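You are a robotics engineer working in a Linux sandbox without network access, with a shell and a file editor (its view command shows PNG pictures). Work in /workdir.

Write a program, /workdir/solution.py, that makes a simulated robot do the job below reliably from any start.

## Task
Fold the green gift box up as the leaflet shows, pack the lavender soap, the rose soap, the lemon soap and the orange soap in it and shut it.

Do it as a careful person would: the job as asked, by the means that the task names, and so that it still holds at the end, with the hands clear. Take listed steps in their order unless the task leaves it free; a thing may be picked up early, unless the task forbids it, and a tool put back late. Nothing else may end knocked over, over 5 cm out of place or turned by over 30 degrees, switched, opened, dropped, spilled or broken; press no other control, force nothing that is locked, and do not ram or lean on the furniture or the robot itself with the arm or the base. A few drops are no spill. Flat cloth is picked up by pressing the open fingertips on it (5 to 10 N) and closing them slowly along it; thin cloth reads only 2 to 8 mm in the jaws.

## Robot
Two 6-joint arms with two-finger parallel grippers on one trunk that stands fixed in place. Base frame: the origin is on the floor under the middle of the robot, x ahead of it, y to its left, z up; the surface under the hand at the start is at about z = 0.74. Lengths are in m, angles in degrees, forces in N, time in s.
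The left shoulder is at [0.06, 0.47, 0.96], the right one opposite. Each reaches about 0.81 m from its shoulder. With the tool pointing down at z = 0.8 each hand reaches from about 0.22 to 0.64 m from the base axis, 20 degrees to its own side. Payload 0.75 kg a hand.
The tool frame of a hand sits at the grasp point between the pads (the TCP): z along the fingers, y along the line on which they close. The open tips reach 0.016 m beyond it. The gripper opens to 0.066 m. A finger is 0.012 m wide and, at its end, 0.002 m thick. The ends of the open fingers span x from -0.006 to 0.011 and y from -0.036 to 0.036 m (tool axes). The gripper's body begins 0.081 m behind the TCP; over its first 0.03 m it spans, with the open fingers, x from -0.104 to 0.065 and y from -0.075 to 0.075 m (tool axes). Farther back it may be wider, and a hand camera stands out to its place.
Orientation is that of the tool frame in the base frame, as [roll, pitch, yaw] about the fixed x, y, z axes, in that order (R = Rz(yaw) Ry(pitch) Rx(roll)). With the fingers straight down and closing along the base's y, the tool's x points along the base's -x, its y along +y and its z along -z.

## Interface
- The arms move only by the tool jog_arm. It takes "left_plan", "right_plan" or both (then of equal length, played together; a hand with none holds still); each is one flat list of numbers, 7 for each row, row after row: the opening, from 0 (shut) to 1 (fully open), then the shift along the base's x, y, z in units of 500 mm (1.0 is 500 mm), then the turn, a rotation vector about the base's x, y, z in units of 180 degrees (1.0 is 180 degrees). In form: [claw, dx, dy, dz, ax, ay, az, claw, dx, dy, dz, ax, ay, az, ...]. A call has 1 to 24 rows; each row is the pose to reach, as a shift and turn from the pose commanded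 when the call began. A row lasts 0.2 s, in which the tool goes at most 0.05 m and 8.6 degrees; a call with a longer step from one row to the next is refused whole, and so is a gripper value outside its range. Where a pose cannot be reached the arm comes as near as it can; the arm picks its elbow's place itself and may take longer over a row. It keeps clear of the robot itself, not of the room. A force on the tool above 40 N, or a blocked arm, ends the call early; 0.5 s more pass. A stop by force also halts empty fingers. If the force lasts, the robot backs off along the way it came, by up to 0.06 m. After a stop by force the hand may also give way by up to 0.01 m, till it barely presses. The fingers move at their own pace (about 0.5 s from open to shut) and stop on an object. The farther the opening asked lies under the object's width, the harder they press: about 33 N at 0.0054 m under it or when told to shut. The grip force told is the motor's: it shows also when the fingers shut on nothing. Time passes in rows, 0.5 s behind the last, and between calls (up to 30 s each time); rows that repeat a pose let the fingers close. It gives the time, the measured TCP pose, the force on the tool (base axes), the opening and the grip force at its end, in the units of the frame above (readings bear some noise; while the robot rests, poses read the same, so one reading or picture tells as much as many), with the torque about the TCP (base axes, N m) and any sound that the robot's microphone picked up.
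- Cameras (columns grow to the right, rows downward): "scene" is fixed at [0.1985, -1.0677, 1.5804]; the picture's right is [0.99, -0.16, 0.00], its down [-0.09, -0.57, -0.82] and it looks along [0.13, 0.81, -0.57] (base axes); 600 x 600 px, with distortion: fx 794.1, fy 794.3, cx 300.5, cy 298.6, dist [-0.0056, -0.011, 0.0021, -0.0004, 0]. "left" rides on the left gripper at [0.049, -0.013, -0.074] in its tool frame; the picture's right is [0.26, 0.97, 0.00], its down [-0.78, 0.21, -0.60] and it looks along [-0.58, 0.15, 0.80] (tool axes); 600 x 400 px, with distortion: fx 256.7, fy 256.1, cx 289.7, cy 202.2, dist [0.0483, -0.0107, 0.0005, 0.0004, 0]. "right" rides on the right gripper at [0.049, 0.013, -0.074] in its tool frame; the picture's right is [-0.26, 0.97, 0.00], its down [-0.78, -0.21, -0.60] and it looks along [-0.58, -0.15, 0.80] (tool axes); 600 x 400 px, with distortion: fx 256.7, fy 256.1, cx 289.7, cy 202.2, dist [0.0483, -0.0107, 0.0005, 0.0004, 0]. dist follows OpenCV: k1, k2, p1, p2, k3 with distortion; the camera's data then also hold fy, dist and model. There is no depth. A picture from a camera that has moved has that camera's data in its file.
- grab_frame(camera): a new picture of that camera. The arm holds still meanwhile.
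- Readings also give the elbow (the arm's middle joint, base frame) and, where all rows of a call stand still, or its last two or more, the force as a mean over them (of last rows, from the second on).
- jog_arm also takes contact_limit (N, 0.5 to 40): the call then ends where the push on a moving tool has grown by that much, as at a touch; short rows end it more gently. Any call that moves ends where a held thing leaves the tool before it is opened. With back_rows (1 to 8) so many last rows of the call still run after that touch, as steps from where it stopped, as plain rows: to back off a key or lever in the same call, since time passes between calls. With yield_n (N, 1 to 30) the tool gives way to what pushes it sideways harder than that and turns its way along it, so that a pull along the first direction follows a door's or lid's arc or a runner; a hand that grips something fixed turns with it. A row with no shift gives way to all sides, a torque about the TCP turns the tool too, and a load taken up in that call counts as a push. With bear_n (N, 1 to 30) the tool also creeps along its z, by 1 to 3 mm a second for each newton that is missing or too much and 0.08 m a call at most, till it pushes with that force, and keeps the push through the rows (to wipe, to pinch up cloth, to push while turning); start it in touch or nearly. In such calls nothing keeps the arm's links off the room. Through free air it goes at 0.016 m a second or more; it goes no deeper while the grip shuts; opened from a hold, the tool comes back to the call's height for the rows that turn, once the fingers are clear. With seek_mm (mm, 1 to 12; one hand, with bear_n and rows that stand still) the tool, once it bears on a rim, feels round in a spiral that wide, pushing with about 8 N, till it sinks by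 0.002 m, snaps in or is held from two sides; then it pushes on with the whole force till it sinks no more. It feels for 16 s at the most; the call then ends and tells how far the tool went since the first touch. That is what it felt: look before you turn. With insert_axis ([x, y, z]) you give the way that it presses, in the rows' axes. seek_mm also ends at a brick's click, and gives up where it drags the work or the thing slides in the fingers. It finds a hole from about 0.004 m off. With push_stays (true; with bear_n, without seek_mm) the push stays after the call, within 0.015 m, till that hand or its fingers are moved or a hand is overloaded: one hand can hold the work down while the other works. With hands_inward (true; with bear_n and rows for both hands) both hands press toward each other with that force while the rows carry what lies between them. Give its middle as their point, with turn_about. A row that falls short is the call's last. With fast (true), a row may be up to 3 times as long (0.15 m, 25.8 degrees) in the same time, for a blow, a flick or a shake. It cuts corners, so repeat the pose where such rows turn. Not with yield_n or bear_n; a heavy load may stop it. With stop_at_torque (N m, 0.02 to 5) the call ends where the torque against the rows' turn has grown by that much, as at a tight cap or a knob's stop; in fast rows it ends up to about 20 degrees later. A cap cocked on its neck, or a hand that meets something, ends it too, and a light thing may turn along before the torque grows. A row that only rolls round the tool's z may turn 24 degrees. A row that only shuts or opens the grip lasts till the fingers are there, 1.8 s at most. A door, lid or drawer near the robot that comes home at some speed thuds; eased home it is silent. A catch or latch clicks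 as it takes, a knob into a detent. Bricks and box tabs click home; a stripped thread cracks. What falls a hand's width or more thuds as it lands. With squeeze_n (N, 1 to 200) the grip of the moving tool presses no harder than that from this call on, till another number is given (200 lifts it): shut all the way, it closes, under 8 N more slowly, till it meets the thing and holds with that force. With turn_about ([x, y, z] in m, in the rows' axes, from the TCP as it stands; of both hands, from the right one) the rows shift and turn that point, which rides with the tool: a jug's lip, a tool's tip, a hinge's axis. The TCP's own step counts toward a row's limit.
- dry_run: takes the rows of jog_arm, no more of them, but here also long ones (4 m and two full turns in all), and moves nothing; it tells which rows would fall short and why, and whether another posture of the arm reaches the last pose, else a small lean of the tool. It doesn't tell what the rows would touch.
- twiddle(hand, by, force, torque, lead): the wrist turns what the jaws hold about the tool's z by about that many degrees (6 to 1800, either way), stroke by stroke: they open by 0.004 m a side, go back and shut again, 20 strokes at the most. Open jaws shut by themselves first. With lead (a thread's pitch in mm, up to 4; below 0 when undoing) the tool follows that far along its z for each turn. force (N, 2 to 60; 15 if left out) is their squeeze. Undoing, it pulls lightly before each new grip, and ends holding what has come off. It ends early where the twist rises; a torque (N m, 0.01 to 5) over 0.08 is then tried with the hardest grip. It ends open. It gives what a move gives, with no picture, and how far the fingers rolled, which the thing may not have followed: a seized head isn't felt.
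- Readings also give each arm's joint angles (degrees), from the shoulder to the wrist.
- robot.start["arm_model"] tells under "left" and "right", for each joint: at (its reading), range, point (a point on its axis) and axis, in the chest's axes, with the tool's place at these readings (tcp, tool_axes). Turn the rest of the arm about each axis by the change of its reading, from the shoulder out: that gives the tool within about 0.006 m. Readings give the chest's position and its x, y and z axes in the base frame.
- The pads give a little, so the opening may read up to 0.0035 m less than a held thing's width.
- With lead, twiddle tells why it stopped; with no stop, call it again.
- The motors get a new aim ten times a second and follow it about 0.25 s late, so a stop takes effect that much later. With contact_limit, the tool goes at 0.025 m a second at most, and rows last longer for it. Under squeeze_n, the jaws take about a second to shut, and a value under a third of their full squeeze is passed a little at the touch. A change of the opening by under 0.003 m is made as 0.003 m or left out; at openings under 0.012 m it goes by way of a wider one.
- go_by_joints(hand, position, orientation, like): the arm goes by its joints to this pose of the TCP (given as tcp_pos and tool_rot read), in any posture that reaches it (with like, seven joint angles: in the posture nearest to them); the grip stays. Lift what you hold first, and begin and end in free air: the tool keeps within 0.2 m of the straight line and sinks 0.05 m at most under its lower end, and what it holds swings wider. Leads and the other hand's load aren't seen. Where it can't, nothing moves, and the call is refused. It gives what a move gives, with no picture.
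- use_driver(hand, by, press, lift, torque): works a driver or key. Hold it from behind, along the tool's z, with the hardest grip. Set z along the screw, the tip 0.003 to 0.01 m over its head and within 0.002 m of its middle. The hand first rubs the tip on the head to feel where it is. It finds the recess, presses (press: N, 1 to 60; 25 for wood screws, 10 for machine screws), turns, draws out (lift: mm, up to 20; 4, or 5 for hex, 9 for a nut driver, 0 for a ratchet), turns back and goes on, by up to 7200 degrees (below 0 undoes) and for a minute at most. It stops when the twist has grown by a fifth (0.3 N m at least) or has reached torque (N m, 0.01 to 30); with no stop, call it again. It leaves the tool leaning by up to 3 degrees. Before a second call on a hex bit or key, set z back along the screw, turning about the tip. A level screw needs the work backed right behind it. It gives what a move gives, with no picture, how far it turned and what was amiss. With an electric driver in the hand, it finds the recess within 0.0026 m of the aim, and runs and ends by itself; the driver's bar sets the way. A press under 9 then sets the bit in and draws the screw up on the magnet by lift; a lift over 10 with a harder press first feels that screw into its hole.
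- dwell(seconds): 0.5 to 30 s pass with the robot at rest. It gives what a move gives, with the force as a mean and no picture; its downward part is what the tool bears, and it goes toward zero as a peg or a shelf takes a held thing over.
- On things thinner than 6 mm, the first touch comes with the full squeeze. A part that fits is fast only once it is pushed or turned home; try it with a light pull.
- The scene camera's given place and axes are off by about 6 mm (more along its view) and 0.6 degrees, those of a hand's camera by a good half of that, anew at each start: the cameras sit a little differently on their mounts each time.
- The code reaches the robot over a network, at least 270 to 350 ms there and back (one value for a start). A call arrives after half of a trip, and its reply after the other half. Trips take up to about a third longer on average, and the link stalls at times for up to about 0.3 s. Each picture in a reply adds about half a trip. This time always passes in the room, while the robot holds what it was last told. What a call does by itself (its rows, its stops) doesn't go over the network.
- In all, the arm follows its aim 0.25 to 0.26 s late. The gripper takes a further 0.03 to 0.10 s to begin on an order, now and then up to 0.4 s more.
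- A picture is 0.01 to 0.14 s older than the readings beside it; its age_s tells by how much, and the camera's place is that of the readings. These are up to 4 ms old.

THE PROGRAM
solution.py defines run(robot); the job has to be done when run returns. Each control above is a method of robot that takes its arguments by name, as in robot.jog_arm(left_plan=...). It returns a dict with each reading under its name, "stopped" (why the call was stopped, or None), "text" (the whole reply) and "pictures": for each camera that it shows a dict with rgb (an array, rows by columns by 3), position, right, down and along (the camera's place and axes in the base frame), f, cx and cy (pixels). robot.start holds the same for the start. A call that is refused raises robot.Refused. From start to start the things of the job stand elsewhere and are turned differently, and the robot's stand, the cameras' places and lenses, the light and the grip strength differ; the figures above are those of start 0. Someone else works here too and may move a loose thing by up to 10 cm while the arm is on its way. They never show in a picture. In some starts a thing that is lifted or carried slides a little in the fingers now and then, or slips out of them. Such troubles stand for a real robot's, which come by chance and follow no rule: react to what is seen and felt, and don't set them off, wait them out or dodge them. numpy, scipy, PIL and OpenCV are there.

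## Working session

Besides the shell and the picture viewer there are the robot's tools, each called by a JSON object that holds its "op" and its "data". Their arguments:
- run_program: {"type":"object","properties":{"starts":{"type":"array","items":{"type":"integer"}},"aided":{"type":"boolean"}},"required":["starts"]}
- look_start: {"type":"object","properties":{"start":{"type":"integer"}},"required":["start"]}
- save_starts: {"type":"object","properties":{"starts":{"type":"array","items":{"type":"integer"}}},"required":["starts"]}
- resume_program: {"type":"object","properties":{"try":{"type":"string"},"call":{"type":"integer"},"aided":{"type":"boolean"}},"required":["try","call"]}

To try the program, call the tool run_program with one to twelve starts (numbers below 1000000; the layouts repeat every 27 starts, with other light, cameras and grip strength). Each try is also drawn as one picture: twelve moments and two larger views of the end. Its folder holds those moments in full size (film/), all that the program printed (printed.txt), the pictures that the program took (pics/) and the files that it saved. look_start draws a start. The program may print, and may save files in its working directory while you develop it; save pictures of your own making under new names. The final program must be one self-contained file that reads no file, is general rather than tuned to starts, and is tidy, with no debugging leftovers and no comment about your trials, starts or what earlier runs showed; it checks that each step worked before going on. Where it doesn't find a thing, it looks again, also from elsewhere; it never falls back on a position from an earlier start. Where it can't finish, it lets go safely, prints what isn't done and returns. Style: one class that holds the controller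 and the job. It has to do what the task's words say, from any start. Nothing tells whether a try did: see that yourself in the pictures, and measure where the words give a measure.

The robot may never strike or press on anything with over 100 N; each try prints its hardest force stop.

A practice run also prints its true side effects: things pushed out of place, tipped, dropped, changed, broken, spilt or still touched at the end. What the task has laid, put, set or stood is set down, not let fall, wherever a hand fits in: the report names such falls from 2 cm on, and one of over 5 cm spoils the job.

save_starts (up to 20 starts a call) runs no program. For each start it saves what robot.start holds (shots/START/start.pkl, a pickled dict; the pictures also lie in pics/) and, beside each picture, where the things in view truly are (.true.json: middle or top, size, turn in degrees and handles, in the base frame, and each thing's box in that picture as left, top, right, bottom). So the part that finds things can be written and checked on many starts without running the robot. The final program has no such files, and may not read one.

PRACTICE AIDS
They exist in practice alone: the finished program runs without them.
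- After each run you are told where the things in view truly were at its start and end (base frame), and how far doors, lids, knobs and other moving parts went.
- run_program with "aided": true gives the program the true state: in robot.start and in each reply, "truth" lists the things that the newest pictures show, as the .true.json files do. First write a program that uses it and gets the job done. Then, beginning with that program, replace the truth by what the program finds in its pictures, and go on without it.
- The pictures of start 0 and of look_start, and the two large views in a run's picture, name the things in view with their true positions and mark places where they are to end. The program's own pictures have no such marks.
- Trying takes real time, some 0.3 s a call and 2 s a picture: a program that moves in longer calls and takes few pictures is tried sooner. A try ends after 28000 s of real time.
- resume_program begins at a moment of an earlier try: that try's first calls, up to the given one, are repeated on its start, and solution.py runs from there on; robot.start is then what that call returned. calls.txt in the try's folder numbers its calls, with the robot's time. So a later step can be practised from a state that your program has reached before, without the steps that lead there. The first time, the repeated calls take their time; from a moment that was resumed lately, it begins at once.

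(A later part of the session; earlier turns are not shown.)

```bash
cd /workdir; cat src/z_aid.py; cat src/f_job.py
```

```text
import json,builtins,pickle,glob,os,time,traceback
def print(*a): builtins.print(*a,file=open('log.txt','a')) if not os.environ.get('FAKE') else builtins.print(*a)
np.set_printoptions(precision=0,suppress=True,linewidth=200)
def short(n): return ''.join(w[0] for w in n.split())
def vec(v): return ','.join('%d'%round(x) for x in v)
class Aid(GiftBoxPacker):
    kept=0; tang={}; noted={}; tsoap={}; pics=[]
    def truth(s):
        for t in s.reading.get('truth',[]):
            if t['name'].endswith('soap') and 'centre' in t and 'goal' not in t['name']: s.tsoap={**s.tsoap,t['name'][:-5]:t}
        T={t['name'][15:]:t for t in s.reading.get('truth',[]) if 'gift' in t['name']}
        s.tang=ang={**s.tang,**{k:t['now'] for k,t in T.items() if 'now' in t},**({'base':T[''].get('tilt') or 0} if '' in T else {})}
        F=folded(ang); A=[];B=[]
        for k,t in T.items():
            if 'pivot' in t and k in('front wall','back wall','left side','right side','lid','lid flap','inner wall'):
                R,sh=F[k]; A.append((R@[*PANELS[k][1],0]+sh)[:2]); B.append(np.array(t['pivot'][:2])*1000)
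        if '' in T: A.append(F['base'][1][:2]); B.append(np.array(T['']['centre'][:2])*1000)
        if len(A)<3: return s.box,ang,None
        A=np.array(A)@[1,1j]; B=np.array(B)@[1,1j]; r=np.sum((B-B.mean())*np.conj(A-A.mean())); r/=abs(r); c=B.mean()-r*A.mean()
        return np.array([c.real,c.imag,np.degrees(np.angle(r))]),ang,None
    def explain(s,views,guesses,moved,limit):
        pre=(s.state.copy(),s.doubt.copy(),dict(s.angles),set(s.locked))
        ok=GiftBoxPacker.explain(s,views,guesses,moved,limit); s.kept+=1
        if 'truth' in s.reading: s.reading={**s.reading,'truth':s.robot.last.get('truth',s.reading['truth'])}
        box,ang,tilt=s.truth(); st,_,an=(s.state,0,s.angles) if ok else s.fits[int(np.argmin(s.mis))]
        pickle.dump(dict(views=[(v['camera'],{**v['picture'],'rgb':cv2.imencode('.png',v['picture']['rgb'])[1]},v['joints']) for v in views],args=(guesses,moved,limit),pre=pre,white=s.white,chain=s.chain,truth=(box,ang,tilt)),open('v%03d.pkl'%s.kept,'wb'))
        print('LOOK' if ok else 'BAD',s.kept,''.join(v['camera'][0] for v in views),vec(st[BOX]),'err',vec(st[BOX]-box),'mis','/'.join('%.2f'%m for m in s.mis).replace('0.','.'),' '.join(f'{short(k)}={an.get(k,0):.0f}/{ang.get(k,0):.0f}' for k in PANELS if k not in s.locked and max(abs(an.get(k,0)),abs(ang.get(k,0)))>3),'tilt %s'%tilt if tilt else '')
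        return ok
    def sinfo(s,k):
        t=s.tsoap.get(k); p=s.soaps.get(k)
        if p is None: return k[:3]+' unseen'+(' true %s'%vec([*np.array(t['centre'])*1000,t['yaw'],t['tilt']]) if t else '')
        return k[:3]+' '+vec(p)+('(%s)'%vec([*(p[:2]-np.array(t['centre'][:2])*1000),(p[2]-t['yaw']+90)%180-90]) if t else '')
    def note(s,tag=None,h=None,finger=0,misfits=None,fits=None,survey=None,soap=None,learnt=None):
        if learnt:
            e,t=learnt
            if e@t@e>9: print('   learn',np.round(e,1).tolist(),'chi %.0f'%(e@t@e))
            return
        if misfits: s.mis,s.fits=misfits,fits; return
        if os.environ.get('FAKE'): return
        if 'truth' in s.reading: s.reading={**s.reading,'truth':s.robot.last.get('truth',s.reading['truth'])}
        box,ang,tilt=s.truth()
        if soap: print('   soap',s.sinfo(soap)); return
        if survey is not None:
            o=' '.join(s.sinfo(k) for k in SOAPS)
            if s.stage<2 or s.stage>13: print('   soaps',o)
            return
        ch={k:v for k,v in ang.items() if abs(v-s.noted.get(k,0))>1.9}; s.noted={**s.noted,**ch}
        g=s.target(h)[0]; p=s.tool(h)[0]; o=[h[0].upper(),vec(finger()) if finger else vec((s.tip(h)-[*box[:2],TABLE])@yawed(box[2])),'lag',vec((p-g)@yawed(box[2]))]
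        F=[np.linalg.norm(s.reading[k+'_wrist_force']) for k in HANDS]
        if max(F)>33: o+=['F',vec(F)]
        print('  ',str(tag).replace(' ',''),*o,'d',vec(np.r_[(box[:2]-s.box[:2])@yawed(box[2])[:2,:2],box[2]-s.box[2]]),' '.join(f'{short(k)}={v:.0f}' for k,v in ch.items()),'tilt %s'%tilt if tilt else '')
    def call(s,control,**k):
        GiftBoxPacker.call(s,control,**k)
        if s.reading.get('stopped'): print('   STOP',s.reading['stopped'][11:75],'F',[vec(s.reading[h+'_wrist_force']) for h in HANDS])
        if 'short' in s.reading['text']: print('   SHORT',[l for l in s.reading['text'].split('\n') if 'short' in l][0][:400])
    def home(s):
        if s.stage>0: print('   home',*[vec(s.tool(h)[0]-s.target(h)[0])+' '+str(np.degrees(s.joints(h)-s.goal[h]).round(1).tolist()) for h in HANDS])
        GiftBoxPacker.home(s)
    def recover(s):
        print('RECOVER t',s.reading['time_s'],'|'.join(l.split(', line ')[1].split('\n')[0].replace(', in ',':') for l in traceback.format_tb(__import__('sys').exc_info()[2])[1:5])); s.snap(); GiftBoxPacker.recover(s)
    def snap(s,*cams):
        for c in cams or ('scene',): s.robot.grab_frame(camera=c)
class Ear:
    def __init__(s,r): s.r=r; s.last=s.start=r.start; s.Refused=r.Refused; s.seen=set()
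    def __getattr__(s,n):
        def f(**k):
            s.last=r=getattr(s.r,n)(**k)
            odd={k:v for k,v in r.items() if not k.startswith(('left','right','chest','time','truth','text','pictures','stopped','taken','stops'))}
            if odd: print('      HEARD',n,str(odd)[:200])
            return r
        return f
def run(robot):
    robot=Ear(robot); t0=time.time()
    if robot.start['time_s']>0:
        for f in sorted(glob.glob('/workdir/runs/*/st_%.1f.pkl'%robot.start['time_s']))[::-1]:
            d=pickle.load(open(f,'rb'))
            if np.abs(np.array(d['at'])-robot.start['left_joint angles']).max()<.3: break
        s=Aid.__new__(Aid); s.__dict__=d; s.robot=robot; s.reading=robot.start
    else:
        s=Aid(robot); s.stage=0
    for step in list(s.steps())[s.stage:LAST]:
        print('==',s.stage,step[0])
        try: ok=s.achieve(*step)
        except Exception: print(traceback.format_exc()[-900:]); break
        if not ok: print('FAILED',step[0]); break
        s.stage+=1; s.snap(); s.wait(.5); s.at=s.reading['left_joint angles']
        print('== saved',s.stage,'t',s.reading['time_s'],'real %d'%(time.time()-t0))
        pickle.dump({k:(v[:2] if k=='views' else v) for k,v in s.__dict__.items() if k not in('robot','reading')},open('st_%.1f.pkl'%s.reading['time_s'],'wb'))
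    else: print('ALL DONE')
    # ---------------------------------------------------------------- the job

    def begin(self):
        """Looks at the blank from all round, which finds it and the errors of the joints and cameras."""
        self.home()
        views = []
        for spots in LOW_LOOKOUTS + LOOKOUTS[::-1]:
            self.rest(spots)
            views += [self.grab(hand) for hand in HANDS]
        views.append(self.grab("scene"))
        for hand in HANDS:
            self.sight_fingers(hand, views)
        self.search(views[-7:])
        self.calibrated = self.explain(views, (), 30, 0.08)
        self.views = views
        for view in views[-1:] + views[-7:-1]:
            self.soaps.update(self.soaps_in(view))
        self.survey(soaps=SOAPS)

    def steps(self):
        """The job: for each step what it is, how it is done, what shows that it is done, and what it may have left."""
        def least(angle, *names):
            return lambda: min(self.angles[name] for name in names) > angle

        def ears(end):
            return f"turn the {end} ears in", partial(self.fold_ears, end), least(78, *self.ear_guesses(end)[0]), self.ear_guesses(end)
        yield "find the box and the soaps", self.begin, lambda: self.calibrated and len(self.soaps) == len(SOAPS), ()
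        yield "lay the soaps aside", self.clear_room, lambda: len(self.soaps) == len(SOAPS) and not self.in_the_way(), ()
        for side in HANDS[::-1]:
            yield f"fold the {side} side up", partial(self.fold_side, side), least(73, side + " side"), self.guesses(side + " side")
        yield ears("front")
        yield ears("back")
        yield "fold the front wall up", self.raise_front, least(35, "front wall"), FRONT_GUESSES[1:]
        yield "fold the inner wall down", self.tuck_front, self.is_tray, FRONT_GUESSES
        yield ears("back")
        yield "fold the back wall up", self.raise_back, least(28, "back wall"), BACK_GUESSES
        for name, angle in (("right lid wing", 87), ("left lid wing", 87), ("lid flap", 52), ("right lid wing", 84), ("left lid wing", 84)):
            guesses = [{**guess, "base": base} for guess in self.guesses(name) for base in (38, 0)]
            yield f"fold the {name}", partial(self.fold_on_lid, name), least(angle, name), guesses
        yield "set the tray down", partial(self.bring, *PACKING), partial(self.lies_at, *PACKING), BACK_GUESSES[:2]
        yield "pack the soaps", self.pack_soaps, lambda: all(map(self.is_packed, SOAPS)), BACK_GUESSES[:2]
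        yield "shut the lid", self.shut, lambda: self.flush and least(80, "back wall", "lid")(), LID_GUESSES

    def achieve(self, what, step, done, guesses):
        """Does a step, and again where it did not work; tells whether it is done. After any trouble it looks first."""
        troubled = False
        for _ in range(TRIES):
            try:
                if troubled and self.calibrated:
                    self.survey(guesses)
                troubled = False
                if not done():
                    step()
                if done():
                    return True
            except RuntimeError as trouble:
                print(f"Trying to {what}: {trouble}")
                self.recover()
                troubled = True
        return False

    def work(self):
        steps = list(self.steps())
        for count, step in enumerate(steps):
            if not self.achieve(*step):
                self.recover()
                print("Not done: " + "; ".join(what for what, *_ in steps[count:]))
                return
        print("The box is folded, packed and shut.")


def run(robot):
    GiftBoxPacker(robot).work()
```

```bash
cd /workdir; cat src/a_head.py src/b_motion.py
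```

```text
"""Folds the green gift box from its flat blank, packs the four soaps and shuts it. Lengths are in mm, angles in degrees."""
import itertools
import re
from functools import partial

import cv2
import numpy as np
from scipy import ndimage
from scipy.linalg import block_diag
from scipy.spatial import cKDTree
from scipy.spatial.distance import cdist
from scipy.spatial.transform import Rotation

HANDS = ("left", "right")
OTHER = {"left": "right", "right": "left"}
SHOULDER = {"left": np.array([60, 470, 960.0]), "right": np.array([60, -470, 960.0])}
JOINTS = [0, 1, 3, 4, 5, 6]
STIFFNESS = np.array([3, 2.8, 6.5, 1.0, 0.9, 0.2])
TABLE = 740.0
OPEN = 66.0
TRIES = 8
UP = np.array([0, 0, 1.0])
DOWN = np.diag([-1.0, 1.0, -1.0])

# What is estimated from the pictures: the box's x, y and yaw, the errors of the joints' readings and of the cameras' mounts.
BOX = slice(0, 3)
OFFSET = {"left": slice(3, 9), "right": slice(9, 15), "scene": slice(0, 0)}
MOUNT = {"left": slice(15, 21), "right": slice(21, 27), "scene": slice(27, 33)}
SPREAD = np.r_[1, 1, 1, [1, 1, 1, 2.5, 2.5, 1.5] * 2, [2.5, 2.5, 2.5, 0.3, 0.3, 0.3] * 2, 5, 5, 8, 0.5, 0.5, 0.5]

# Where the hands look down from: x, y, height, heading and lean. The low places serve while the blank lies flat.
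LOOKOUTS = ({"left": (320, 240, 240, -60, -5), "right": (330, -170, 240, 60, 0)},
            {"left": (330, 60, 250, -15, -10), "right": (400, -350, 250, 0, -10)},
            {"left": (400, 300, 260, -50, -10), "right": (340, -80, 260, 10, -10)})
LOW_LOOKOUTS = ({"left": (380, 330, 130, -85, 25), "right": (380, -20, 130, 85, 5)},
                {"left": (380, 80, 130, 55, 5), "right": (330, -220, 130, 40, 25)},
                {"left": (320, 320, 200, 85, -15), "right": (320, 50, 130, -80, -15)})

# Each soap's colour, as the logarithms of its red and blue against its green, and its place in the box.
SOAPS = {"lavender": (0.18 + 0.41j, (36, 31)), "rose": (0.30 + 0.08j, (-36, 31)),
         "lemon": (0.07 - 0.61j, (36, -23)), "orange": (0.38 - 0.52j, (-36, -23))}

# For the panels that are folded over on the table, by the way they point: the hand that lifts one, with its heading and
# lean; the other hand's distance from the crease, its leans and its force; and where the pinned panel is to lie.
STANCES = {(1, 0): ("left", -90, 22, 103, (-12, -19, 21), 20, (355, 30)),
           (-1, 0): ("right", 90, 20, 103, (42, 0, -21), 16, (405, 20)),
           (0, 1): ("left", 0, 5, 115, (0, -25, 15), 18, (365, 60))}

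# How far the tray is rocked back while its lid lies on the table; where it is packed and shut, and with how much slack.
ROCKED = 43
PACKING = (360, -35, 8), (14, 20, 6)

# The states in which the front wall, the back wall and the lid may be found after work on them.
FRONT_GUESSES = [dict(zip(("front wall", "wall top", "inner wall"), angles))
                 for angles in ((90, 90, 90), (53, 30, 5), (52, 43, 66), (15, 15, 0), (0, 0, 0))]
BACK_GUESSES = [{"base": base, "back wall": wall} for base, wall in ((38, 38), (0, 38), (0, 5))]
LID_GUESSES = [dict(zip(("back wall", "lid", "lid flap"), angles))
               for angles in ((88, 93, 86), (85, 75, 70), (51, 52, 55), (51, 55, 5), (45, 10, 55))]


def sin(degrees):
    return np.sin(np.radians(degrees))


def cos(degrees):
    return np.cos(np.radians(degrees))


def bearing(vector):
    return np.degrees(np.arctan2(vector[1], vector[0]))


def rot(vector):
    """Rotation matrix of a rotation vector in radians."""
    return cv2.Rodrigues(np.asarray(vector, float))[0]


def log(matrix):
    """Rotation vector, in radians, of a rotation matrix."""
    return Rotation.from_matrix(matrix).as_rotvec()


def yawed(degrees):
    return rot([0, 0, np.radians(degrees)])


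def mirrored(half):
    return half + [(-u, v) for u, v in half[::-1]]


def make_panels():
    """The blank, in mm about the middle of its base: parent, hinge point, way out from it, outline."""
    panels = {
        "base": (None, (0, 76.5), (0, -1), mirrored([(86.5, -76.5), (86.5, 76.5)])),
        "front wall": ("base", (0, -76.5), (0, -1), mirrored([(86.5, -124.75), (86.5, -76.5)])),
        "wall top": ("front wall", (0, -124.75), (0, -1), mirrored([(84, -131.5), (84.3, -124.75)])),
        "inner wall": ("wall top", (0, -131.5), (0, -1), mirrored([(81.2, -178), (84, -131.5)])),
        "back wall": ("base", (0, 76.5), (0, 1), mirrored([(86, 76.5), (86, 124.75)])),
        "lid": ("back wall", (0, 124.75), (0, 1), mirrored([(82.5, 124.75), (82, 267.7)])),
        "lid flap": ("lid", (0, 267.7), (0, 1), mirrored([(76.5, 267.7), (65.2, 307.4)]))}
    for name, sign in (("left", -1), ("right", 1)):
        for part, parent, hinge, way, outline in (
                ("side", "base", (86.5, 0), (1, 0), [(86.5, -73.2), (135, -73.2), (135, 73.2), (86.5, 73.2)]),
                ("front ear", name + " side", (111, -73.2), (0, -1),
                 [(89.5, -73.2), (89.5, -133.4), (123.2, -133.5), (133.2, -113.2), (133, -73.2)]),
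                ("back ear", name + " side", (111, 73.2), (0, 1),
                 [(89.5, 73.2), (132.7, 73.2), (132.8, 109.1), (122.6, 129.2), (89.5, 129.3)]),
                ("tab", "inner wall", (47, -178), (0, -1), [(29, -178), (32, -181), (62, -181), (65, -178)]),
                ("lid wing", "lid", (82, 205), (1, 0),
                 [(82, 131.9), (90.3, 133.6), (100.9, 141.1), (112.5, 157.3), (121.8, 175.5), (121.6, 245.8), (82, 260.9)])):
            hinge, way, *outline = [(sign * u, v) for u, v in [hinge, way] + outline[::sign]]
            panels[f"{name} {part}"] = (parent, hinge, way, outline)
    return panels


PANELS = make_panels()


def folded(angles):
    """Turn and shift of each panel's middle plane in the box's frame, for the given crease angles. The base's own angle
    is how far it is rocked up on its back edge."""
    places = {}
    for name, (parent, hinge, way, _) in PANELS.items():
        frame, shift = places[parent] if parent else (np.eye(3), 1.5 * UP)
        turn = rot(np.array([way[1], -way[0], 0]) * np.radians(angles.get(name, 0)))
        pivot = np.array([*hinge, 0])
        places[name] = (frame @ turn, shift + frame @ (pivot - turn @ pivot))
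    return places


def make_slabs():
    """For each panel: the planes that bound it, points along its edges with their directions, and the same for the
    middles of its cut faces."""
    slabs = {}
    for name, (*_, outline) in PANELS.items():
        corners = np.c_[outline, np.zeros(len(outline))]
        sides = np.roll(corners, -1, 0) - corners
        lengths = np.linalg.norm(sides, axis=1)
        normals = np.cross(sides / lengths[:, None], [0, 0, 1])
        normals *= np.sign(np.sum(normals * (corners - corners.mean(0)), 1))[:, None]
        planes = np.vstack([np.c_[normals, np.sum(normals * corners, 1)], [0, 0, 1, 1.5], [0, 0, -1, 1.5]])
        rim = [(*(corner + side * share + [0, 0, face]), *(side / length))
               for corner, side, length in zip(corners, sides, lengths) for face in (-1.5, 1.5)
               for share in (np.arange(int(length / 3) + 1) + 0.5) / (int(length / 3) + 1)]
        rim = np.array(rim)
        cuts = rim[rim[:, 2] > 0] * [1, 1, 0, 1, 1, 1]
        for other, (parent, hinge, way, _) in PANELS.items():
            if parent and name in (other, parent):
                cuts = cuts[np.abs((cuts[:, :2] - hinge) @ way) > 0.1]
        slabs[name] = planes, rim, cuts
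    return slabs


SLABS = make_slabs()


class GiftBoxPacker:
    """The arms' controller, the reading of the pictures, and the job.

    A pose is a TCP, the tool's axes and an opening. The box's own frame lies in the middle of its base, with its first
    axis toward the right side and its second toward the lid."""

    def __init__(self, robot):
        self.robot, self.reading = robot, robot.start
        self.chain, self.aim, self.push = {}, {}, {}
        self.opening, self.goal, self.force, self.strain = {}, {}, {}, {}
        for hand in HANDS:
            model = robot.start["arm_model"][hand]
            chest, axes = SHOULDER[hand] * UP, np.array(model["axis"])[JOINTS]
            self.chain[hand] = dict(
                zero=np.radians(np.array(model["at"])[JOINTS]),
                points=np.array(model["point"])[JOINTS] * 1000 + chest,
                axes=axes / np.linalg.norm(axes, axis=1)[:, None],
                tcp=np.array(model["tcp"]) * 1000 + chest,
                frame=rot(log(np.array(model["tool_axes"]).T)),
                limits=np.radians(np.array(model["range"])[JOINTS]))
            self.aim[hand], self.goal[hand] = self.joints(hand), self.joints(hand)
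            self.push[hand], self.strain[hand] = np.zeros((2, 6))
            self.force[hand], self.opening[hand] = np.zeros(3), self.width(hand)
        self.white = {camera: self.cast(picture) for camera, picture in robot.start["pictures"].items()}
        self.state, self.doubt = np.zeros(len(SPREAD)), np.diag(SPREAD ** 2)
        self.angles, self.locked = dict.fromkeys(PANELS, 0.0), set()
        self.views, self.soaps, self.carried = [], {}, None
        self.clicked = self.calibrated = self.flush = False

    # ---------------------------------------------------------------- the arms

    def joints(self, hand):
        return np.radians(np.array(self.reading[hand + "_joint angles"])[JOINTS])

    def width(self, hand):
        return self.reading[hand + "_width"] * 1000

    def offset(self, hand):
        return np.radians(self.state[OFFSET[hand]])

    def forward(self, hand, q):
        """TCP, tool axes and Jacobian of an arm at the joint angles q."""
        chain = self.chain[hand]
        frame, shift, axes, points = np.eye(3), np.zeros(3), [], []
        for axis, point, angle in zip(chain["axes"], chain["points"], q - chain["zero"]):
            axes.append(frame @ axis)
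            points.append(frame @ point + shift)
            turn = rot(axis * angle)
            shift = shift + frame @ (point - turn @ point)
            frame = frame @ turn
        tcp = frame @ chain["tcp"] + shift
        axes = np.array(axes)
        return tcp, frame @ chain["frame"], np.vstack([np.cross(axes, tcp - points).T, axes.T])

    def inverse(self, hand, tcp, frame, q):
        """Joint angles near q that give a pose."""
        weight = np.array([1, 1, 1, 200, 200, 200.0])
        for _ in range(40):
            at, axes, jacobian = self.forward(hand, q)
            error = np.r_[tcp - at, log(frame @ axes.T)] * weight
            if np.abs(error).max() < 0.01:
                return q
            jacobian = jacobian * weight[:, None]
            step = np.linalg.solve(jacobian.T @ jacobian + np.eye(6), jacobian.T @ error)
            q = np.clip(q + step * min(1, 0.3 / np.abs(step).max()), *self.chain[hand]["limits"].T)
        raise RuntimeError(f"the {hand} hand does not reach {tcp.round()}")

    def stretch(self, hand, pose):
        """How far a pose takes the wrist from the shoulder."""
        return np.linalg.norm(pose[0] - 200 * pose[1][:, 2] - SHOULDER[hand])

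    def reaches(self, hand, pose):
        """Whether a pose leaves the wrist well within reach, and clear of the trunk."""
        return pose[0][0] - 200 * pose[1][0, 2] > 250 and 240 < self.stretch(hand, pose) < 590

    def tool(self, hand):
        """The pose that a hand is in."""
        return (*self.forward(hand, self.joints(hand) + self.offset(hand))[:2], self.opening[hand])

    def target(self, hand):
        """The pose that a hand was sent to."""
        return (*self.forward(hand, self.goal[hand] + self.offset(hand))[:2], self.opening[hand])

    def tip(self, hand, finger=0):
        tcp, frame, _ = self.tool(hand)
        return tcp + frame @ [3.5, finger * self.width(hand) / 2, 16]

    def trace(self, hand, way, pace):
        """Joint readings and openings, row by row, along straight legs through the given poses."""
        (tcp, frame, opening), q, rows = self.target(hand), self.goal[hand] + self.offset(hand), []
        for to, axes, width in way:
            turn = log(axes @ frame.T)
            count = int(np.ceil(max(np.linalg.norm(to - tcp) / pace, np.degrees(np.linalg.norm(turn)) / min(6, pace / 3), 1e-3)))
            for k in np.arange(1, count + 1) / count:
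                q = self.inverse(hand, tcp + k * (to - tcp), rot(k * turn) @ frame, q)
                rows.append((q - self.offset(hand), opening + k * (width - opening)))
            tcp, frame, opening = to, axes, width
        return rows

    def move(self, ways, pace=22.0, forces=None, **options):
        """Takes the hands through poses, pace mm a row, while what their fingertips push with changes to the given
        forces."""
        forces = forces or {}
        plans = {hand: [(self.goal[hand], self.opening[hand])] for hand in forces}
        plans.update({hand: self.trace(hand, way, pace) for hand, way in ways.items()})
        change = {hand: forces.get(hand, self.force[hand]) - self.force[hand] for hand in plans}
        count = max(max(len(plans[hand]), int(np.linalg.norm(change[hand]) / 4) + 1) for hand in plans)
        last, steps = {hand: (self.aim[hand], self.opening[hand]) for hand in plans}, []
        for k in range(count):
            step = {hand: self.lead(hand, *rows[min(k, len(rows) - 1)], self.force[hand] + change[hand] / count)
                    for hand, rows in plans.items()}
            parts = 1
            for hand in plans:
                (a, axes, _), (b, turned, _) = self.forward(hand, last[hand][0]), self.forward(hand, step[hand][0])
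                parts = int(np.ceil(max(parts, np.linalg.norm(b - a) / 45, np.degrees(np.linalg.norm(log(turned @ axes.T))) / 7.5)))
            for share in np.arange(1, parts + 1) / parts:
                steps.append({hand: [a + share * (b - a) for a, b in zip(last[hand], step[hand])] for hand in plans})
            last = step
        for first in range(0, len(steps), 24):
            self.play(steps[first:first + 24], options)

    def go(self, hand, *way, pace=8, force=None, **options):
        """Moves one hand."""
        self.move({hand: way}, pace, None if force is None else {hand: force}, **options)

    def lead(self, hand, goal, opening, force):
        """The aim that takes the soft joints to a goal against the arm's weight, their friction and a force."""
        _, axes, jacobian = self.forward(hand, goal)
        lever = (np.cross(jacobian[3:].T, 130 * axes[:, 2])[:, 2] - jacobian[2]) / 1000
        torque = (jacobian[:3].T + np.cross(jacobian[3:].T, 16 * axes[:, 2])) @ force / 1000
        sag = np.array([0, -0.2, 0.35, -0.03, 0.03, 0]) + lever * [0, 3.4, 0, 6.3, 4, 0]
        band = np.array([0.18, 0.33 + 1.9 * abs(lever[1] - torque[1] / 25), 0.45, 0.17, 0.26, 0.17])
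        band *= 1 + 0.02 * np.linalg.norm(force)
        strain = torque / STIFFNESS
        step = np.degrees(goal - self.goal[hand]) + strain - self.strain[hand]
        self.push[hand] = np.clip(self.push[hand] + step / 0.15, -1, 1)
        self.goal[hand], self.opening[hand], self.force[hand], self.strain[hand] = goal, opening, force, strain
        return goal + np.radians(strain - sag + band * self.push[hand]), opening

    def call(self, control, **arguments):
        try:
            self.reading = control(**arguments)
        except self.robot.Refused as refusal:
            raise RuntimeError(str(refusal)) from refusal
        self.clicked |= "click" in str(self.reading.get("heard"))

    def play(self, steps, options):
        """Sends rows of joint aims and openings. A stop leaves both hands slack where they are."""
        arguments = {}
        for hand in steps[0]:
            tcp, frame, _ = self.forward(hand, self.aim[hand])
            flat = []
            for aim, opening in (step[hand] for step in steps):
                to, axes, _ = self.forward(hand, aim)
                flat += [min(max(opening / OPEN, 0), 1), *((to - tcp) / 500), *(log(axes @ frame.T) / np.pi)]
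            arguments[hand + "_plan"] = [float(value) for value in flat]
        self.call(self.robot.jog_arm, **arguments, **options)
        why = self.reading["stopped"] or ("a row fell short" if "short" in self.reading["text"] else "")
        row = re.search(r"row (\d+)", why)
        for hand, (aim, opening) in steps[min(int(row.group(1)), len(steps)) - 1 if row else -1].items():
            self.aim[hand], self.opening[hand] = aim, opening if why else self.opening[hand]
        for hand in HANDS * bool(why):
            self.goal[hand], self.strain[hand], self.push[hand] = self.joints(hand), np.zeros(6), np.zeros(6)
            self.aim[hand], _ = self.lead(hand, self.joints(hand), self.opening[hand], np.zeros(3))
        if why:
            raise RuntimeError(why)

    def anchor(self, hand, pose):
        """Goes to a pose by the joints; the commanded pose is exactly known from then on."""
        tcp, frame, _ = pose
        aim = self.inverse(hand, tcp, frame, self.chain[hand]["zero"])
        self.call(self.robot.go_by_joints, hand=hand, position=(tcp / 1000).tolist(), like=np.insert(np.degrees(aim), 2, 0).tolist(),
                  orientation=Rotation.from_matrix(frame).as_euler("xyz", degrees=True).tolist())
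        self.aim[hand] = aim
        self.goal[hand], self.push[hand] = self.joints(hand), np.zeros(6)
        self.force[hand], self.strain[hand] = np.zeros(3), np.zeros(6)

    def wait(self, seconds):
        self.call(self.robot.dwell, seconds=seconds)
```

```bash
cd /workdir; cat src/e_fold.py
```

```text
    # ---------------------------------------------------------------- the tray

    def beside(self, name, hand, heading, back, shift=(0, 0)):
        """For work at a crease: poses of the outer fingertip by its distance out from the crease, its height and its
        lean away from it; and where that fingertip is in the same terms."""
        hinge, way = (np.array(vector, float) for vector in PANELS[name][1:3])
        hinge, outer = hinge + shift, np.sign(way @ [-sin(heading), cos(heading)])

        def pose(out, z, lean, opening=OPEN, finger=1):
            return self.pose((*(hinge + out * way), z), heading, outer * lean, back, opening=opening, finger=finger * outer)

        def where(finger=1):
            tip = self.local(self.tip(hand, finger * outer))
            return np.array([(tip[:2] - hinge) @ way, tip[2] - 4.5 * abs(sin(back))])
        return pose, where

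    def pry(self, name, width, lifter, pose, where):
        """Drags the free edge of a flat panel up by friction, so far that its crease keeps it off the table. The
        fingertip follows an edge that gives way, but not a side's: that would only shove the box along."""
        holder, follow = OTHER[lifter], 7 * (PANELS[name][0] != "base")
        pinning, force, top = self.force[holder], 12 if name == "lid flap" else 16, 0
        self.go(lifter, *self.above(lifter, pose(width + 10, 50, 6), 50), pose(width + 10, 50, 6), pace=30)
        self.look(lifter)
        out = yawed(self.box[2]) @ [*PANELS[name][2], 0]
        self.go(lifter, pose(width + 8, 8, 6), pace=12)
        self.go(lifter, pose(width + 5, 0, 6), pose(width, 0, 6), pace=4, force=-2 * UP)
        self.move({}, forces={lifter: -3 * UP - force * out, holder: pinning + 8 * out})
        self.note("preload", lifter, where)
        floor = min(where()[1], 2)
        for z in np.arange(1, 15) * 3.9:
            tip = where() - [0, floor]
            given = width - 3 - np.linalg.norm(tip)
            top = tip[1] if abs(given) < 13 else top
            if abs(given) >= 13 or top > 19.4:
                break
            self.box[:2] -= (np.clip(given, -follow, follow) if z > 4 else given) * out[:2]
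            angle = np.degrees(np.arcsin(min(z, top + 4.85) / width))
            along, across = cos(angle) * out + sin(angle) * UP, cos(angle) * UP - sin(angle) * out
            self.go(lifter, pose(width * cos(angle) - 3, z, 6 + angle / 4), pace=4, force=90 / width * across - force * along)
            self.note(round(z), lifter, where)
        self.move({lifter: [pose(width + 12, max(where()[1], top) + 6, 14)]}, 10, forces={lifter: 0 * UP, holder: pinning})
        if top < 0.33 * width:
            raise RuntimeError(f"the {name} does not come off the table")

    def fold_over(self, name, width, most, seconds, depth=np.inf):
        """Lifts a panel off the table, folds it over and holds it so, while the other hand pins the panel that it hangs
        on. The fingertip aims at the most angle, and presses on until it is down to the depth."""
        hinge, way = (np.array(vector, float) for vector in PANELS[name][1:3])
        lifter, heading, back, apart, lean, force, middle = STANCES[PANELS[name][2]]
        holder, on_lid = OTHER[lifter], PANELS[name][0] == "lid"
        if on_lid:
            self.bring((*middle, 8) - 205 * yawed(8)[:, 1], (22, 25, 6), ROCKED)
        else:
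            self.bring((*middle, 8), (60 if lifter == "right" else 25, 35, 5))
        pose, where = self.beside(name, lifter, heading, back)
        self.hold(holder, hinge - apart * way, lean, force)
        goal = middle - on_lid * 205 * yawed(self.box[2])[:2, 1]
        if self.angles[name] < 20:
            self.draw(holder, goal)
            self.pry(name, width, lifter, pose, where)
        self.draw(holder, goal)
        self.go(lifter, *self.above(lifter, pose(width + 12, 50, 6), 50), pose(width + 12, 50, 6), pace=25)
        self.look(lifter, [{name: max(self.angles[name], 7)}])
        self.go(lifter, pose(width + 9, 8, 14), pace=12)
        self.go(lifter, pose(width + 6, -1, 14), pose(width - 11, -1, 16), pace=6)
        self.note("under", lifter, where)
        size = width / 48.5
        low = [(33, 3, 17), (29, 10, 20), (23, 16, 23), (14, 22, 25), (4, 25, 27), (-6, 26, 29)]
        self.move({lifter: [pose(out * size, z * size, tilt) for out, z, tilt in low]}, 6,
                  forces={holder: yawed(self.box[2]) @ [*(4 * way), -force]})
        self.note("up", lifter, where)
        radius = 30 * size ** 0.5
        arc = [pose(radius * cos(angle), 1.5 + radius * sin(angle), min(36, angle / 4), 100 - angle / 3) for angle in np.linspace(120, most, 4)]
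        self.move({lifter: arc}, 6, forces={holder: -0.9 * force * UP})
        self.note("arc", lifter, where)
        for push in range(2, 15, 2):
            if where()[1] > depth:
                self.bear(push, lifter)
                self.note(push, lifter, where)
        self.wait(seconds)
        self.go(lifter, *arc[-2::-1], pose(0, 35 * size, 26), pose(22, width - 5, 20), pose(25, width + 30, 14), pace=10, force=0 * UP)
        self.look(lifter, self.guesses(name))
        self.release(holder)
        self.survey()

    def guesses(self, name):
        """The states in which a panel may be found after it has been folded over."""
        ears = [ear for ear, (parent, *_) in PANELS.items() if parent == name]
        return [{name: angle, **dict.fromkeys(ears, bent)} for angle, bent in [(85, -20)] * len(ears[:1]) + [(86, 0), (48, 0), (5, 0)]]

    def fold_side(self, side):
        self.fold_over(side + " side", 48.5, 168 if side == "right" else 160, 20)

    def fold_ears(self, end):
        """Turns the two front or back ears in, pushing low down so that the sides stay upright."""
        hand, way, radius, most = ("right", -1, 46, 135) if end == "front" else ("left", 1, 43, 140)
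        self.bring((388, 5, 8), (14, 15, 7))
        if self.locked:
            self.lean_on_front(0)
        else:
            self.hold(OTHER[hand], (0, -100 * way), (0, -25 * way, 0), 15)
        for side, sign in (("right", 1), ("left", -1)):
            def push(angle, z=None):
                share = np.clip(angle / 150, 0, 1)
                point = (sign * (89 - radius * sin(angle)), way * (73.2 + radius * cos(angle)), z or np.interp(angle, (75, 150), (15, 9)))
                return self.pose(point, -90 * way, sign * way * (8 - 23 * share), 18 + 8 * share, opening=OPEN - 56 * share, finger=sign * way)
            name = f"{side} {end} ear"
            if self.angles[name] > 78:
                continue
            self.go(hand, *self.above(hand, push(-35, 80), 90), pace=30)
            self.look(hand, [{name: self.angles[name]}], 4)
            start = min(self.angles[name], 0) - 35
            self.go(hand, push(start, 60), push(start), pace=15)
            self.go(hand, *map(push, np.linspace(start + 20, most, 12)))
            self.note("in", hand)
            self.wait(10)
            self.go(hand, *map(push, (120, 100, 80, 55)), push(50, 80), pace=10)
            self.angles[name] = 85
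            if end == "back":
                nudge = ((112, 80), (112, 32), (83, 32), (105, 32), (105, 80))
                self.go(hand, *(self.pose((sign * u, 55, z), -90, sign * 12, 18, opening=OPEN, finger=sign) for u, z in nudge), pace=15)
        self.release(OTHER[hand])
        self.look(hand, self.ear_guesses(end), 4)
        self.survey(self.ear_guesses(end))

    def ear_guesses(self, end):
        return [{f"left {end} ear": left, f"right {end} ear": right} for left in (85, 0) for right in (85, 0)]

    def over_front(self, pose, *turns):
        """The poses in which the inner fingertip has rolled the inner wall so far over the upright front wall."""
        for turn in turns:
            lean, ahead = np.interp(turn, (90, 135), (35, 22)), 4 * min(turn / 90, 1)
            out = -6.75 * sin(turn / 2) - 35 * sin(turn) + 1.5 * cos(turn)
            z = 49.75 + 6.75 * cos(turn / 2) + 35 * cos(turn) + 1.5 * sin(turn)
            yield pose(out - ahead, z - ahead * sin(turn) * 2, lean, 55 if turn < 100 else (10 - out) / cos(lean), -1)

    def up_front(self, pose):
        """The way on which the inner fingertip pushes the creased front wall upright and begins to roll it over."""
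        rise = [pose(84 * cos(angle), 84 * sin(angle), 35, 55, -1) for angle in (50, 65, 80)]
        return [pose(76, 52, 35, 55, -1), *rise, *self.over_front(pose, 5, 30, 55, 75)]

    def raise_front(self):
        """The left hand tips the blank up by its side, so that a finger of the right one gets under the inner wall. That
        finger raises the front wall, and creases it and its top against the ears."""
        def on_side(z, opening=0):
            return self.pose((-88, -15, z), -90, 0, 20, opening)
        pose, where = self.beside("front wall", "right", 0, 0)
        self.bring((392, 10, 8), (18, 20, 8))
        self.move({"left": self.above("left", on_side(85, OPEN)) + [on_side(85, OPEN)],
                   "right": self.above("right", pose(120, 50, 20)) + [pose(120, 50, 20)]}, 30)
        self.look("right")
        self.look("left", moved=1)
        self.move({"left": [on_side(60, 40), on_side(28, 40)], "right": [pose(120, 25, 48), pose(118, 8, 48)]}, 12)
        self.go("left", on_side(28), squeeze_n=200)
        self.note(("grip", round(self.width("left"), 1)), "left")
        self.go("left", on_side(58))
        self.note("tipped", "left")
        self.go("right", pose(112, 0, 48), pose(82, 1, 50))
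        self.note("under", "right", where)
        self.go("left", on_side(36))
        self.go("left", on_side(36, 40))
        self.go("left", on_side(85, 40), pace=15)
        self.hold("left", (-5, 35), (0, 38, 0), 18)
        self.go("right", pose(74, 1, 50))
        self.note("under", "right", where)
        if where()[0] > 90:
            raise RuntimeError("the finger does not get under the inner wall")
        under = ((58, 0, 50), (42, 2, 50), (37, 13, 48), (32, 22, 45), (25, 30, 40), (13, 37, 30), (0, 39, 22), (-10, 40, 20))
        self.go("right", *(pose(*step) for step in under), pace=6)
        self.note("up", "right", where)
        self.go("right", pose(20, 45, 30), pose(55, 55, 30), pose(75, 80, 30), pose(80, 110, 35), pose(80, 95, 35, 55, -1), pace=14)
        self.go("right", *self.up_front(pose))
        self.note("creased", "right", lambda: where(-1))
        self.wait(5)
        self.go("right", *self.over_front(pose, 55, 30), pose(20, 90, 35, 55, -1), pose(70, 90, 35, 55, -1), pace=12)
        self.draw("left", (402, -10))
        self.release("left")
        self.survey(FRONT_GUESSES[1:])

    def persist(self, pose, **options):
        """Takes the right hand to a pose although its fingers lose and regain their hold on the way. After each such
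        stop the left hand takes up its push again."""
        holding, push = self.target("left"), self.force["left"]
        for stops in range(6):
            try:
                if stops:
                    self.go("left", holding, force=push)
                return self.go("right", pose, pace=6, **options)
            except RuntimeError as trouble:
                if "left the tool" not in str(trouble):
                    raise

    def roll_front(self):
        """Rolls the inner wall down over the ears and pinches it, while the left hand keeps the sides upright."""
        def astride(z, opening):
            frame = self.pose((0, 0, 0), -90, 0, 58)[1]
            return self.world((0, 73.2, z)) - frame @ [19, 0, -34], frame, opening
        pose, _ = self.beside("front wall", "right", 0, 8, (45, 0))
        self.bring((402, -10, 8), (14, 16, 9))
        self.clicked = False
        self.move({"left": self.above("left", astride(80, OPEN)) + [astride(80, OPEN)],
                   "right": self.above("right", pose(75, 100, 35, 55, -1))}, 25)
        self.look("right", moved=4)
        self.look("left", moved=1)
        self.go("left", astride(52, OPEN), pace=6)
        self.bear(12, "left")
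        self.go("left", astride(48, 48), pace=6)
        self.note("closed", "left")
        if self.angles["wall top"] + self.angles["inner wall"] > 60:
            self.go("right", pose(55, 50, 35, 55), pose(45, 33, 35, 55), pose(1, 34, 30, 52))
            way = [(-40, 44, 8, 41), (-39, 32, -6, 41), (-37, 23, -10, 41)]
        else:
            self.go("right", *self.up_front(pose), *self.over_front(pose, 95, 115, 130))
            way = [(-37, 22, 5, 43)]
        for step in way + [(-33, 18, -8, 37), (-27, 14, -10, 29), (-21, 13, -10, 22), (-15, 13, -8, 15)]:
            self.persist(pose(*step, -1))
            self.note((round(self.width("right"), 1), self.reading["right_gripper_force"]), "right", lambda: _(-1))
        self.persist(self.pinch(15), squeeze_n=200)
        self.note((round(self.width("right"), 1), self.reading["right_gripper_force"]), "right", lambda: _(-1))
        if 13 < self.width("right") < 30:
            # The tabs stand on the base. Rocking the pinch draws them up off it.
            self.persist(self.pinch(19, 0, -3, 14))
            self.note(("rocked", round(self.width("right"), 1)), "right", lambda: _(-1))
            self.persist(self.pinch(15))
            self.note(("back", round(self.width("right"), 1)), "right", lambda: _(-1))
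        if not 5 < self.width("right") < 13:
            raise RuntimeError("the inner wall is not down")
        self.release("left")
        self.angles.update({"front wall": 90, "wall top": 68, "inner wall": 112})

    def pinch(self, z, opening=0, out=0, lean=0):
        """The right hand's pose about the right part of the front wall."""
        return self.pose((45, -72.5 - out, z), 0, -lean, opening=opening)

    def seat_tabs(self):
        """The left hand presses on the top of the wall, while the right one works the tabs over their slots."""
        self.persist(self.pinch(self.local(self.tip("right"))[2] - 4, lean=2), squeeze_n=9, force=-3 * UP)
        self.note((round(self.width("right"), 1), self.reading["right_gripper_force"]), "right")
        self.go("left", self.pose((-55, 50, 100), -90, -3, 24, OPEN), self.pose((-68, 10, 92), -90, -17, 16, OPEN), pace=25)
        self.look("left", moved=4)
        pinched = self.target("right")[:2]
        for v, force in ((-70.5, 15), (-68, 18), (-73, 18)):
            self.go("left", self.pose((-62, v, 66), -90, -26, 17), pace=15, force=0 * UP)
            self.note("over", "left")
            self.go("left", self.pose((-62, v, 54), -90, -26, 17), pace=6)
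            self.bear(force, "left")
            self.note("pressed", "left")
            for opening, squeeze in ((16, 200), (0, 30), (16, 200), (0, 200)):
                self.persist((*pinched, opening), squeeze_n=squeeze)
                self.note((round(self.width("right"), 1), self.reading["right_gripper_force"]), "left")
                if self.clicked:
                    return
        raise RuntimeError("the tabs do not click")

    def lean_on_front(self, along):
        """Lays the edges of the right hand's shut fingers across the top of the front wall, and presses."""
        frame = self.pose((0, 0, 0), 90, 0, 58)[1]
        down = self.world((along, -71, 52)) - frame @ [13, 0, -8], frame, 0
        self.go("right", *self.above("right", down, 85), self.shifted(down, 20), pace=25)
        self.go("right", down, pace=6)
        self.bear(14, "right")
        self.note("leant", "right")

    def tuck_front(self):
        """Folds the inner wall down, clicks its tabs in and presses them home."""
        self.roll_front()
        self.seat_tabs()
        self.persist(self.pinch(22, 45), force=0 * UP, squeeze_n=200)
        self.go("right", self.pinch(36, 45, 3, 18), self.pinch(58, 45, 10, 30), self.pinch(80, 45, 49, 30), pace=12)
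        self.go("right", self.pose((85, -160, 85), 20, 0, 10), self.pose((70, -140, 80), 90, 0, 35), pace=25)
        self.note("left it", "left")
        self.lean_on_front(55)
        self.release("left")
        self.release("right")
        self.rest()
        self.home()
        self.survey(FRONT_GUESSES)

    def is_tray(self):
        """Whether the tabs have clicked and the front wall stays up; if so, the tray's creases are square for good."""
        if self.clicked and self.angles["front wall"] > 82 and self.angles["inner wall"] > 70:
            self.locked = {*FRONT_GUESSES[0], *(f"{side} {part}" for side in HANDS for part in ("side", "front ear"))}
            self.angles.update(dict.fromkeys(self.locked, 90))
        return bool(self.locked)

    # ---------------------------------------------------------------- the lid

    def raise_back(self):
        """Folds the back wall by rolling the tray over onto it, while the lid lies on the table. The crease then keeps
        the tray rocked back."""
        self.bring((397, 100, 8), (14, 14, 8), self.angles["base"])
        self.grasp("left")
        self.steer("left", self.box, 95)
        self.note("rolled", "left")
        self.bear(6, "left")
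        self.wait(15)
        self.note("held", "left")
        self.steer("left", self.box, ROCKED)
        self.steer("left", (385, -170, 8), ROCKED)
        self.let_go("left")
        self.angles.update(BACK_GUESSES[0])
        self.survey(BACK_GUESSES)

    def fold_on_lid(self, name):
        """Folds a wing nearly flat onto the lid, so that it springs back to a right angle; or creases the flap."""
        if self.angles["base"] < 15:
            self.raise_back()
        self.fold_over(name, 40, *((122, 0.5) if name == "lid flap" else (160, 20, 14)))

    def on_lid(self, wall, lid, along, height=-1.5):
        frame, shift = folded({"back wall": wall, "lid": lid})["lid"]
        return frame @ [0, 124.75 + along, height] + shift

    def tuck_flap(self):
        """The left hand brings the back wall up and the lid over; the right one bends the flap in behind the front wall."""
        def push(wall, lid, along, lean=45):
            return self.pose(self.on_lid(wall, lid, along, -3.5), 0, lean, opening=60, finger=-1)

        def stop(v, z):
            return self.pose((0, v, z), 90, 0, 45)

        def cup(lid, flap, lift=0):
            upper = self.on_lid(90, lid, 112, -1.5 - lift)
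            lower = self.on_lid(90, lid, 143 + 22 * cos(flap) + 1.5 * sin(flap), 22 * sin(flap) - 1.5 * cos(flap) - lift)
            gap = (upper - lower)[1:]
            return self.pose(upper, 0, -bearing(gap), opening=np.linalg.norm(gap), finger=1)
        rest = self.angles["back wall"]
        self.move({"right": self.above("right", stop(-95, 60), 80) + [stop(-95, 20)],
                   "left": self.above("left", push(rest, 0, 240, 50), 215) + [push(rest, 0, 240, 50), push(rest - 12, 0, 190, 60)]}, 25)
        self.move({"right": [stop(-81, 18)], "left": [push(rest - 10, 0, 118, 62)]}, 12)
        for step in ((60, 2, 112, 55), (80, 4, 100), (88, 4, 42), (90, 20, 42), (90, 40, 42), (90, 52, 42), (90, 62, 42)):
            self.go("left", push(*step), pace=10)
        self.note("over", "left", lambda: self.local(self.tip("left", -1))[1:])
        self.angles.update({"back wall": 90, "lid": 58})
        self.go("right", stop(-130, 40), stop(-150, 150), cup(55, 45, 25), pace=25)
        for step in ((60, 48), (63, 55), (64, 85), (64, 122), (70, 124), (76, 120), (80, 107)):
            self.go("right", cup(*step), pace=6)
            self.note(step, "right", lambda: self.local(self.tip("right", -1))[1:])
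        if self.tool("right")[0][2] > self.target("right")[0][2] + 7:
            raise RuntimeError("the flap does not go in")

    def shut(self):
        """Tucks the flap in, unless it is in, and presses the lid down until the fingertip tells that it is flush."""
        def press(lid, lean, opening):
            return self.pose(self.on_lid(90, lid, 120), 0, lean, opening=opening, finger=1)

        def is_flush():
            return self.local(self.tip("right", 1))[2] < 57
        ajar = min(self.angles["back wall"], self.angles["lid"]) > 79
        if ajar:
            self.go("right", *self.above("right", press(74, 0, 60)), pace=30)
        else:
            self.tuck_flap()
        for step in ((80, 0, 60), (85, 15, 50), (87.5, 15, 50)):
            self.go("right", press(*step), pace=6)
            self.note(step, "right", lambda: self.local(self.tip("right", 1))[1:])
        for force in (1, 2, 4, 6, 9, 12):
            if not is_flush():
                self.bear(force, "right")
                self.note(force, "right", lambda: self.local(self.tip("right", 1))[1:])
        self.wait(15)
        self.flush = is_flush()
        if not ajar:
            tcp, frame, _ = self.tool("left")
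            self.go("left", (tcp - 40 * frame[:, 2], frame, 60), pace=10)
        self.release("right")
        self.survey(LID_GUESSES)
```

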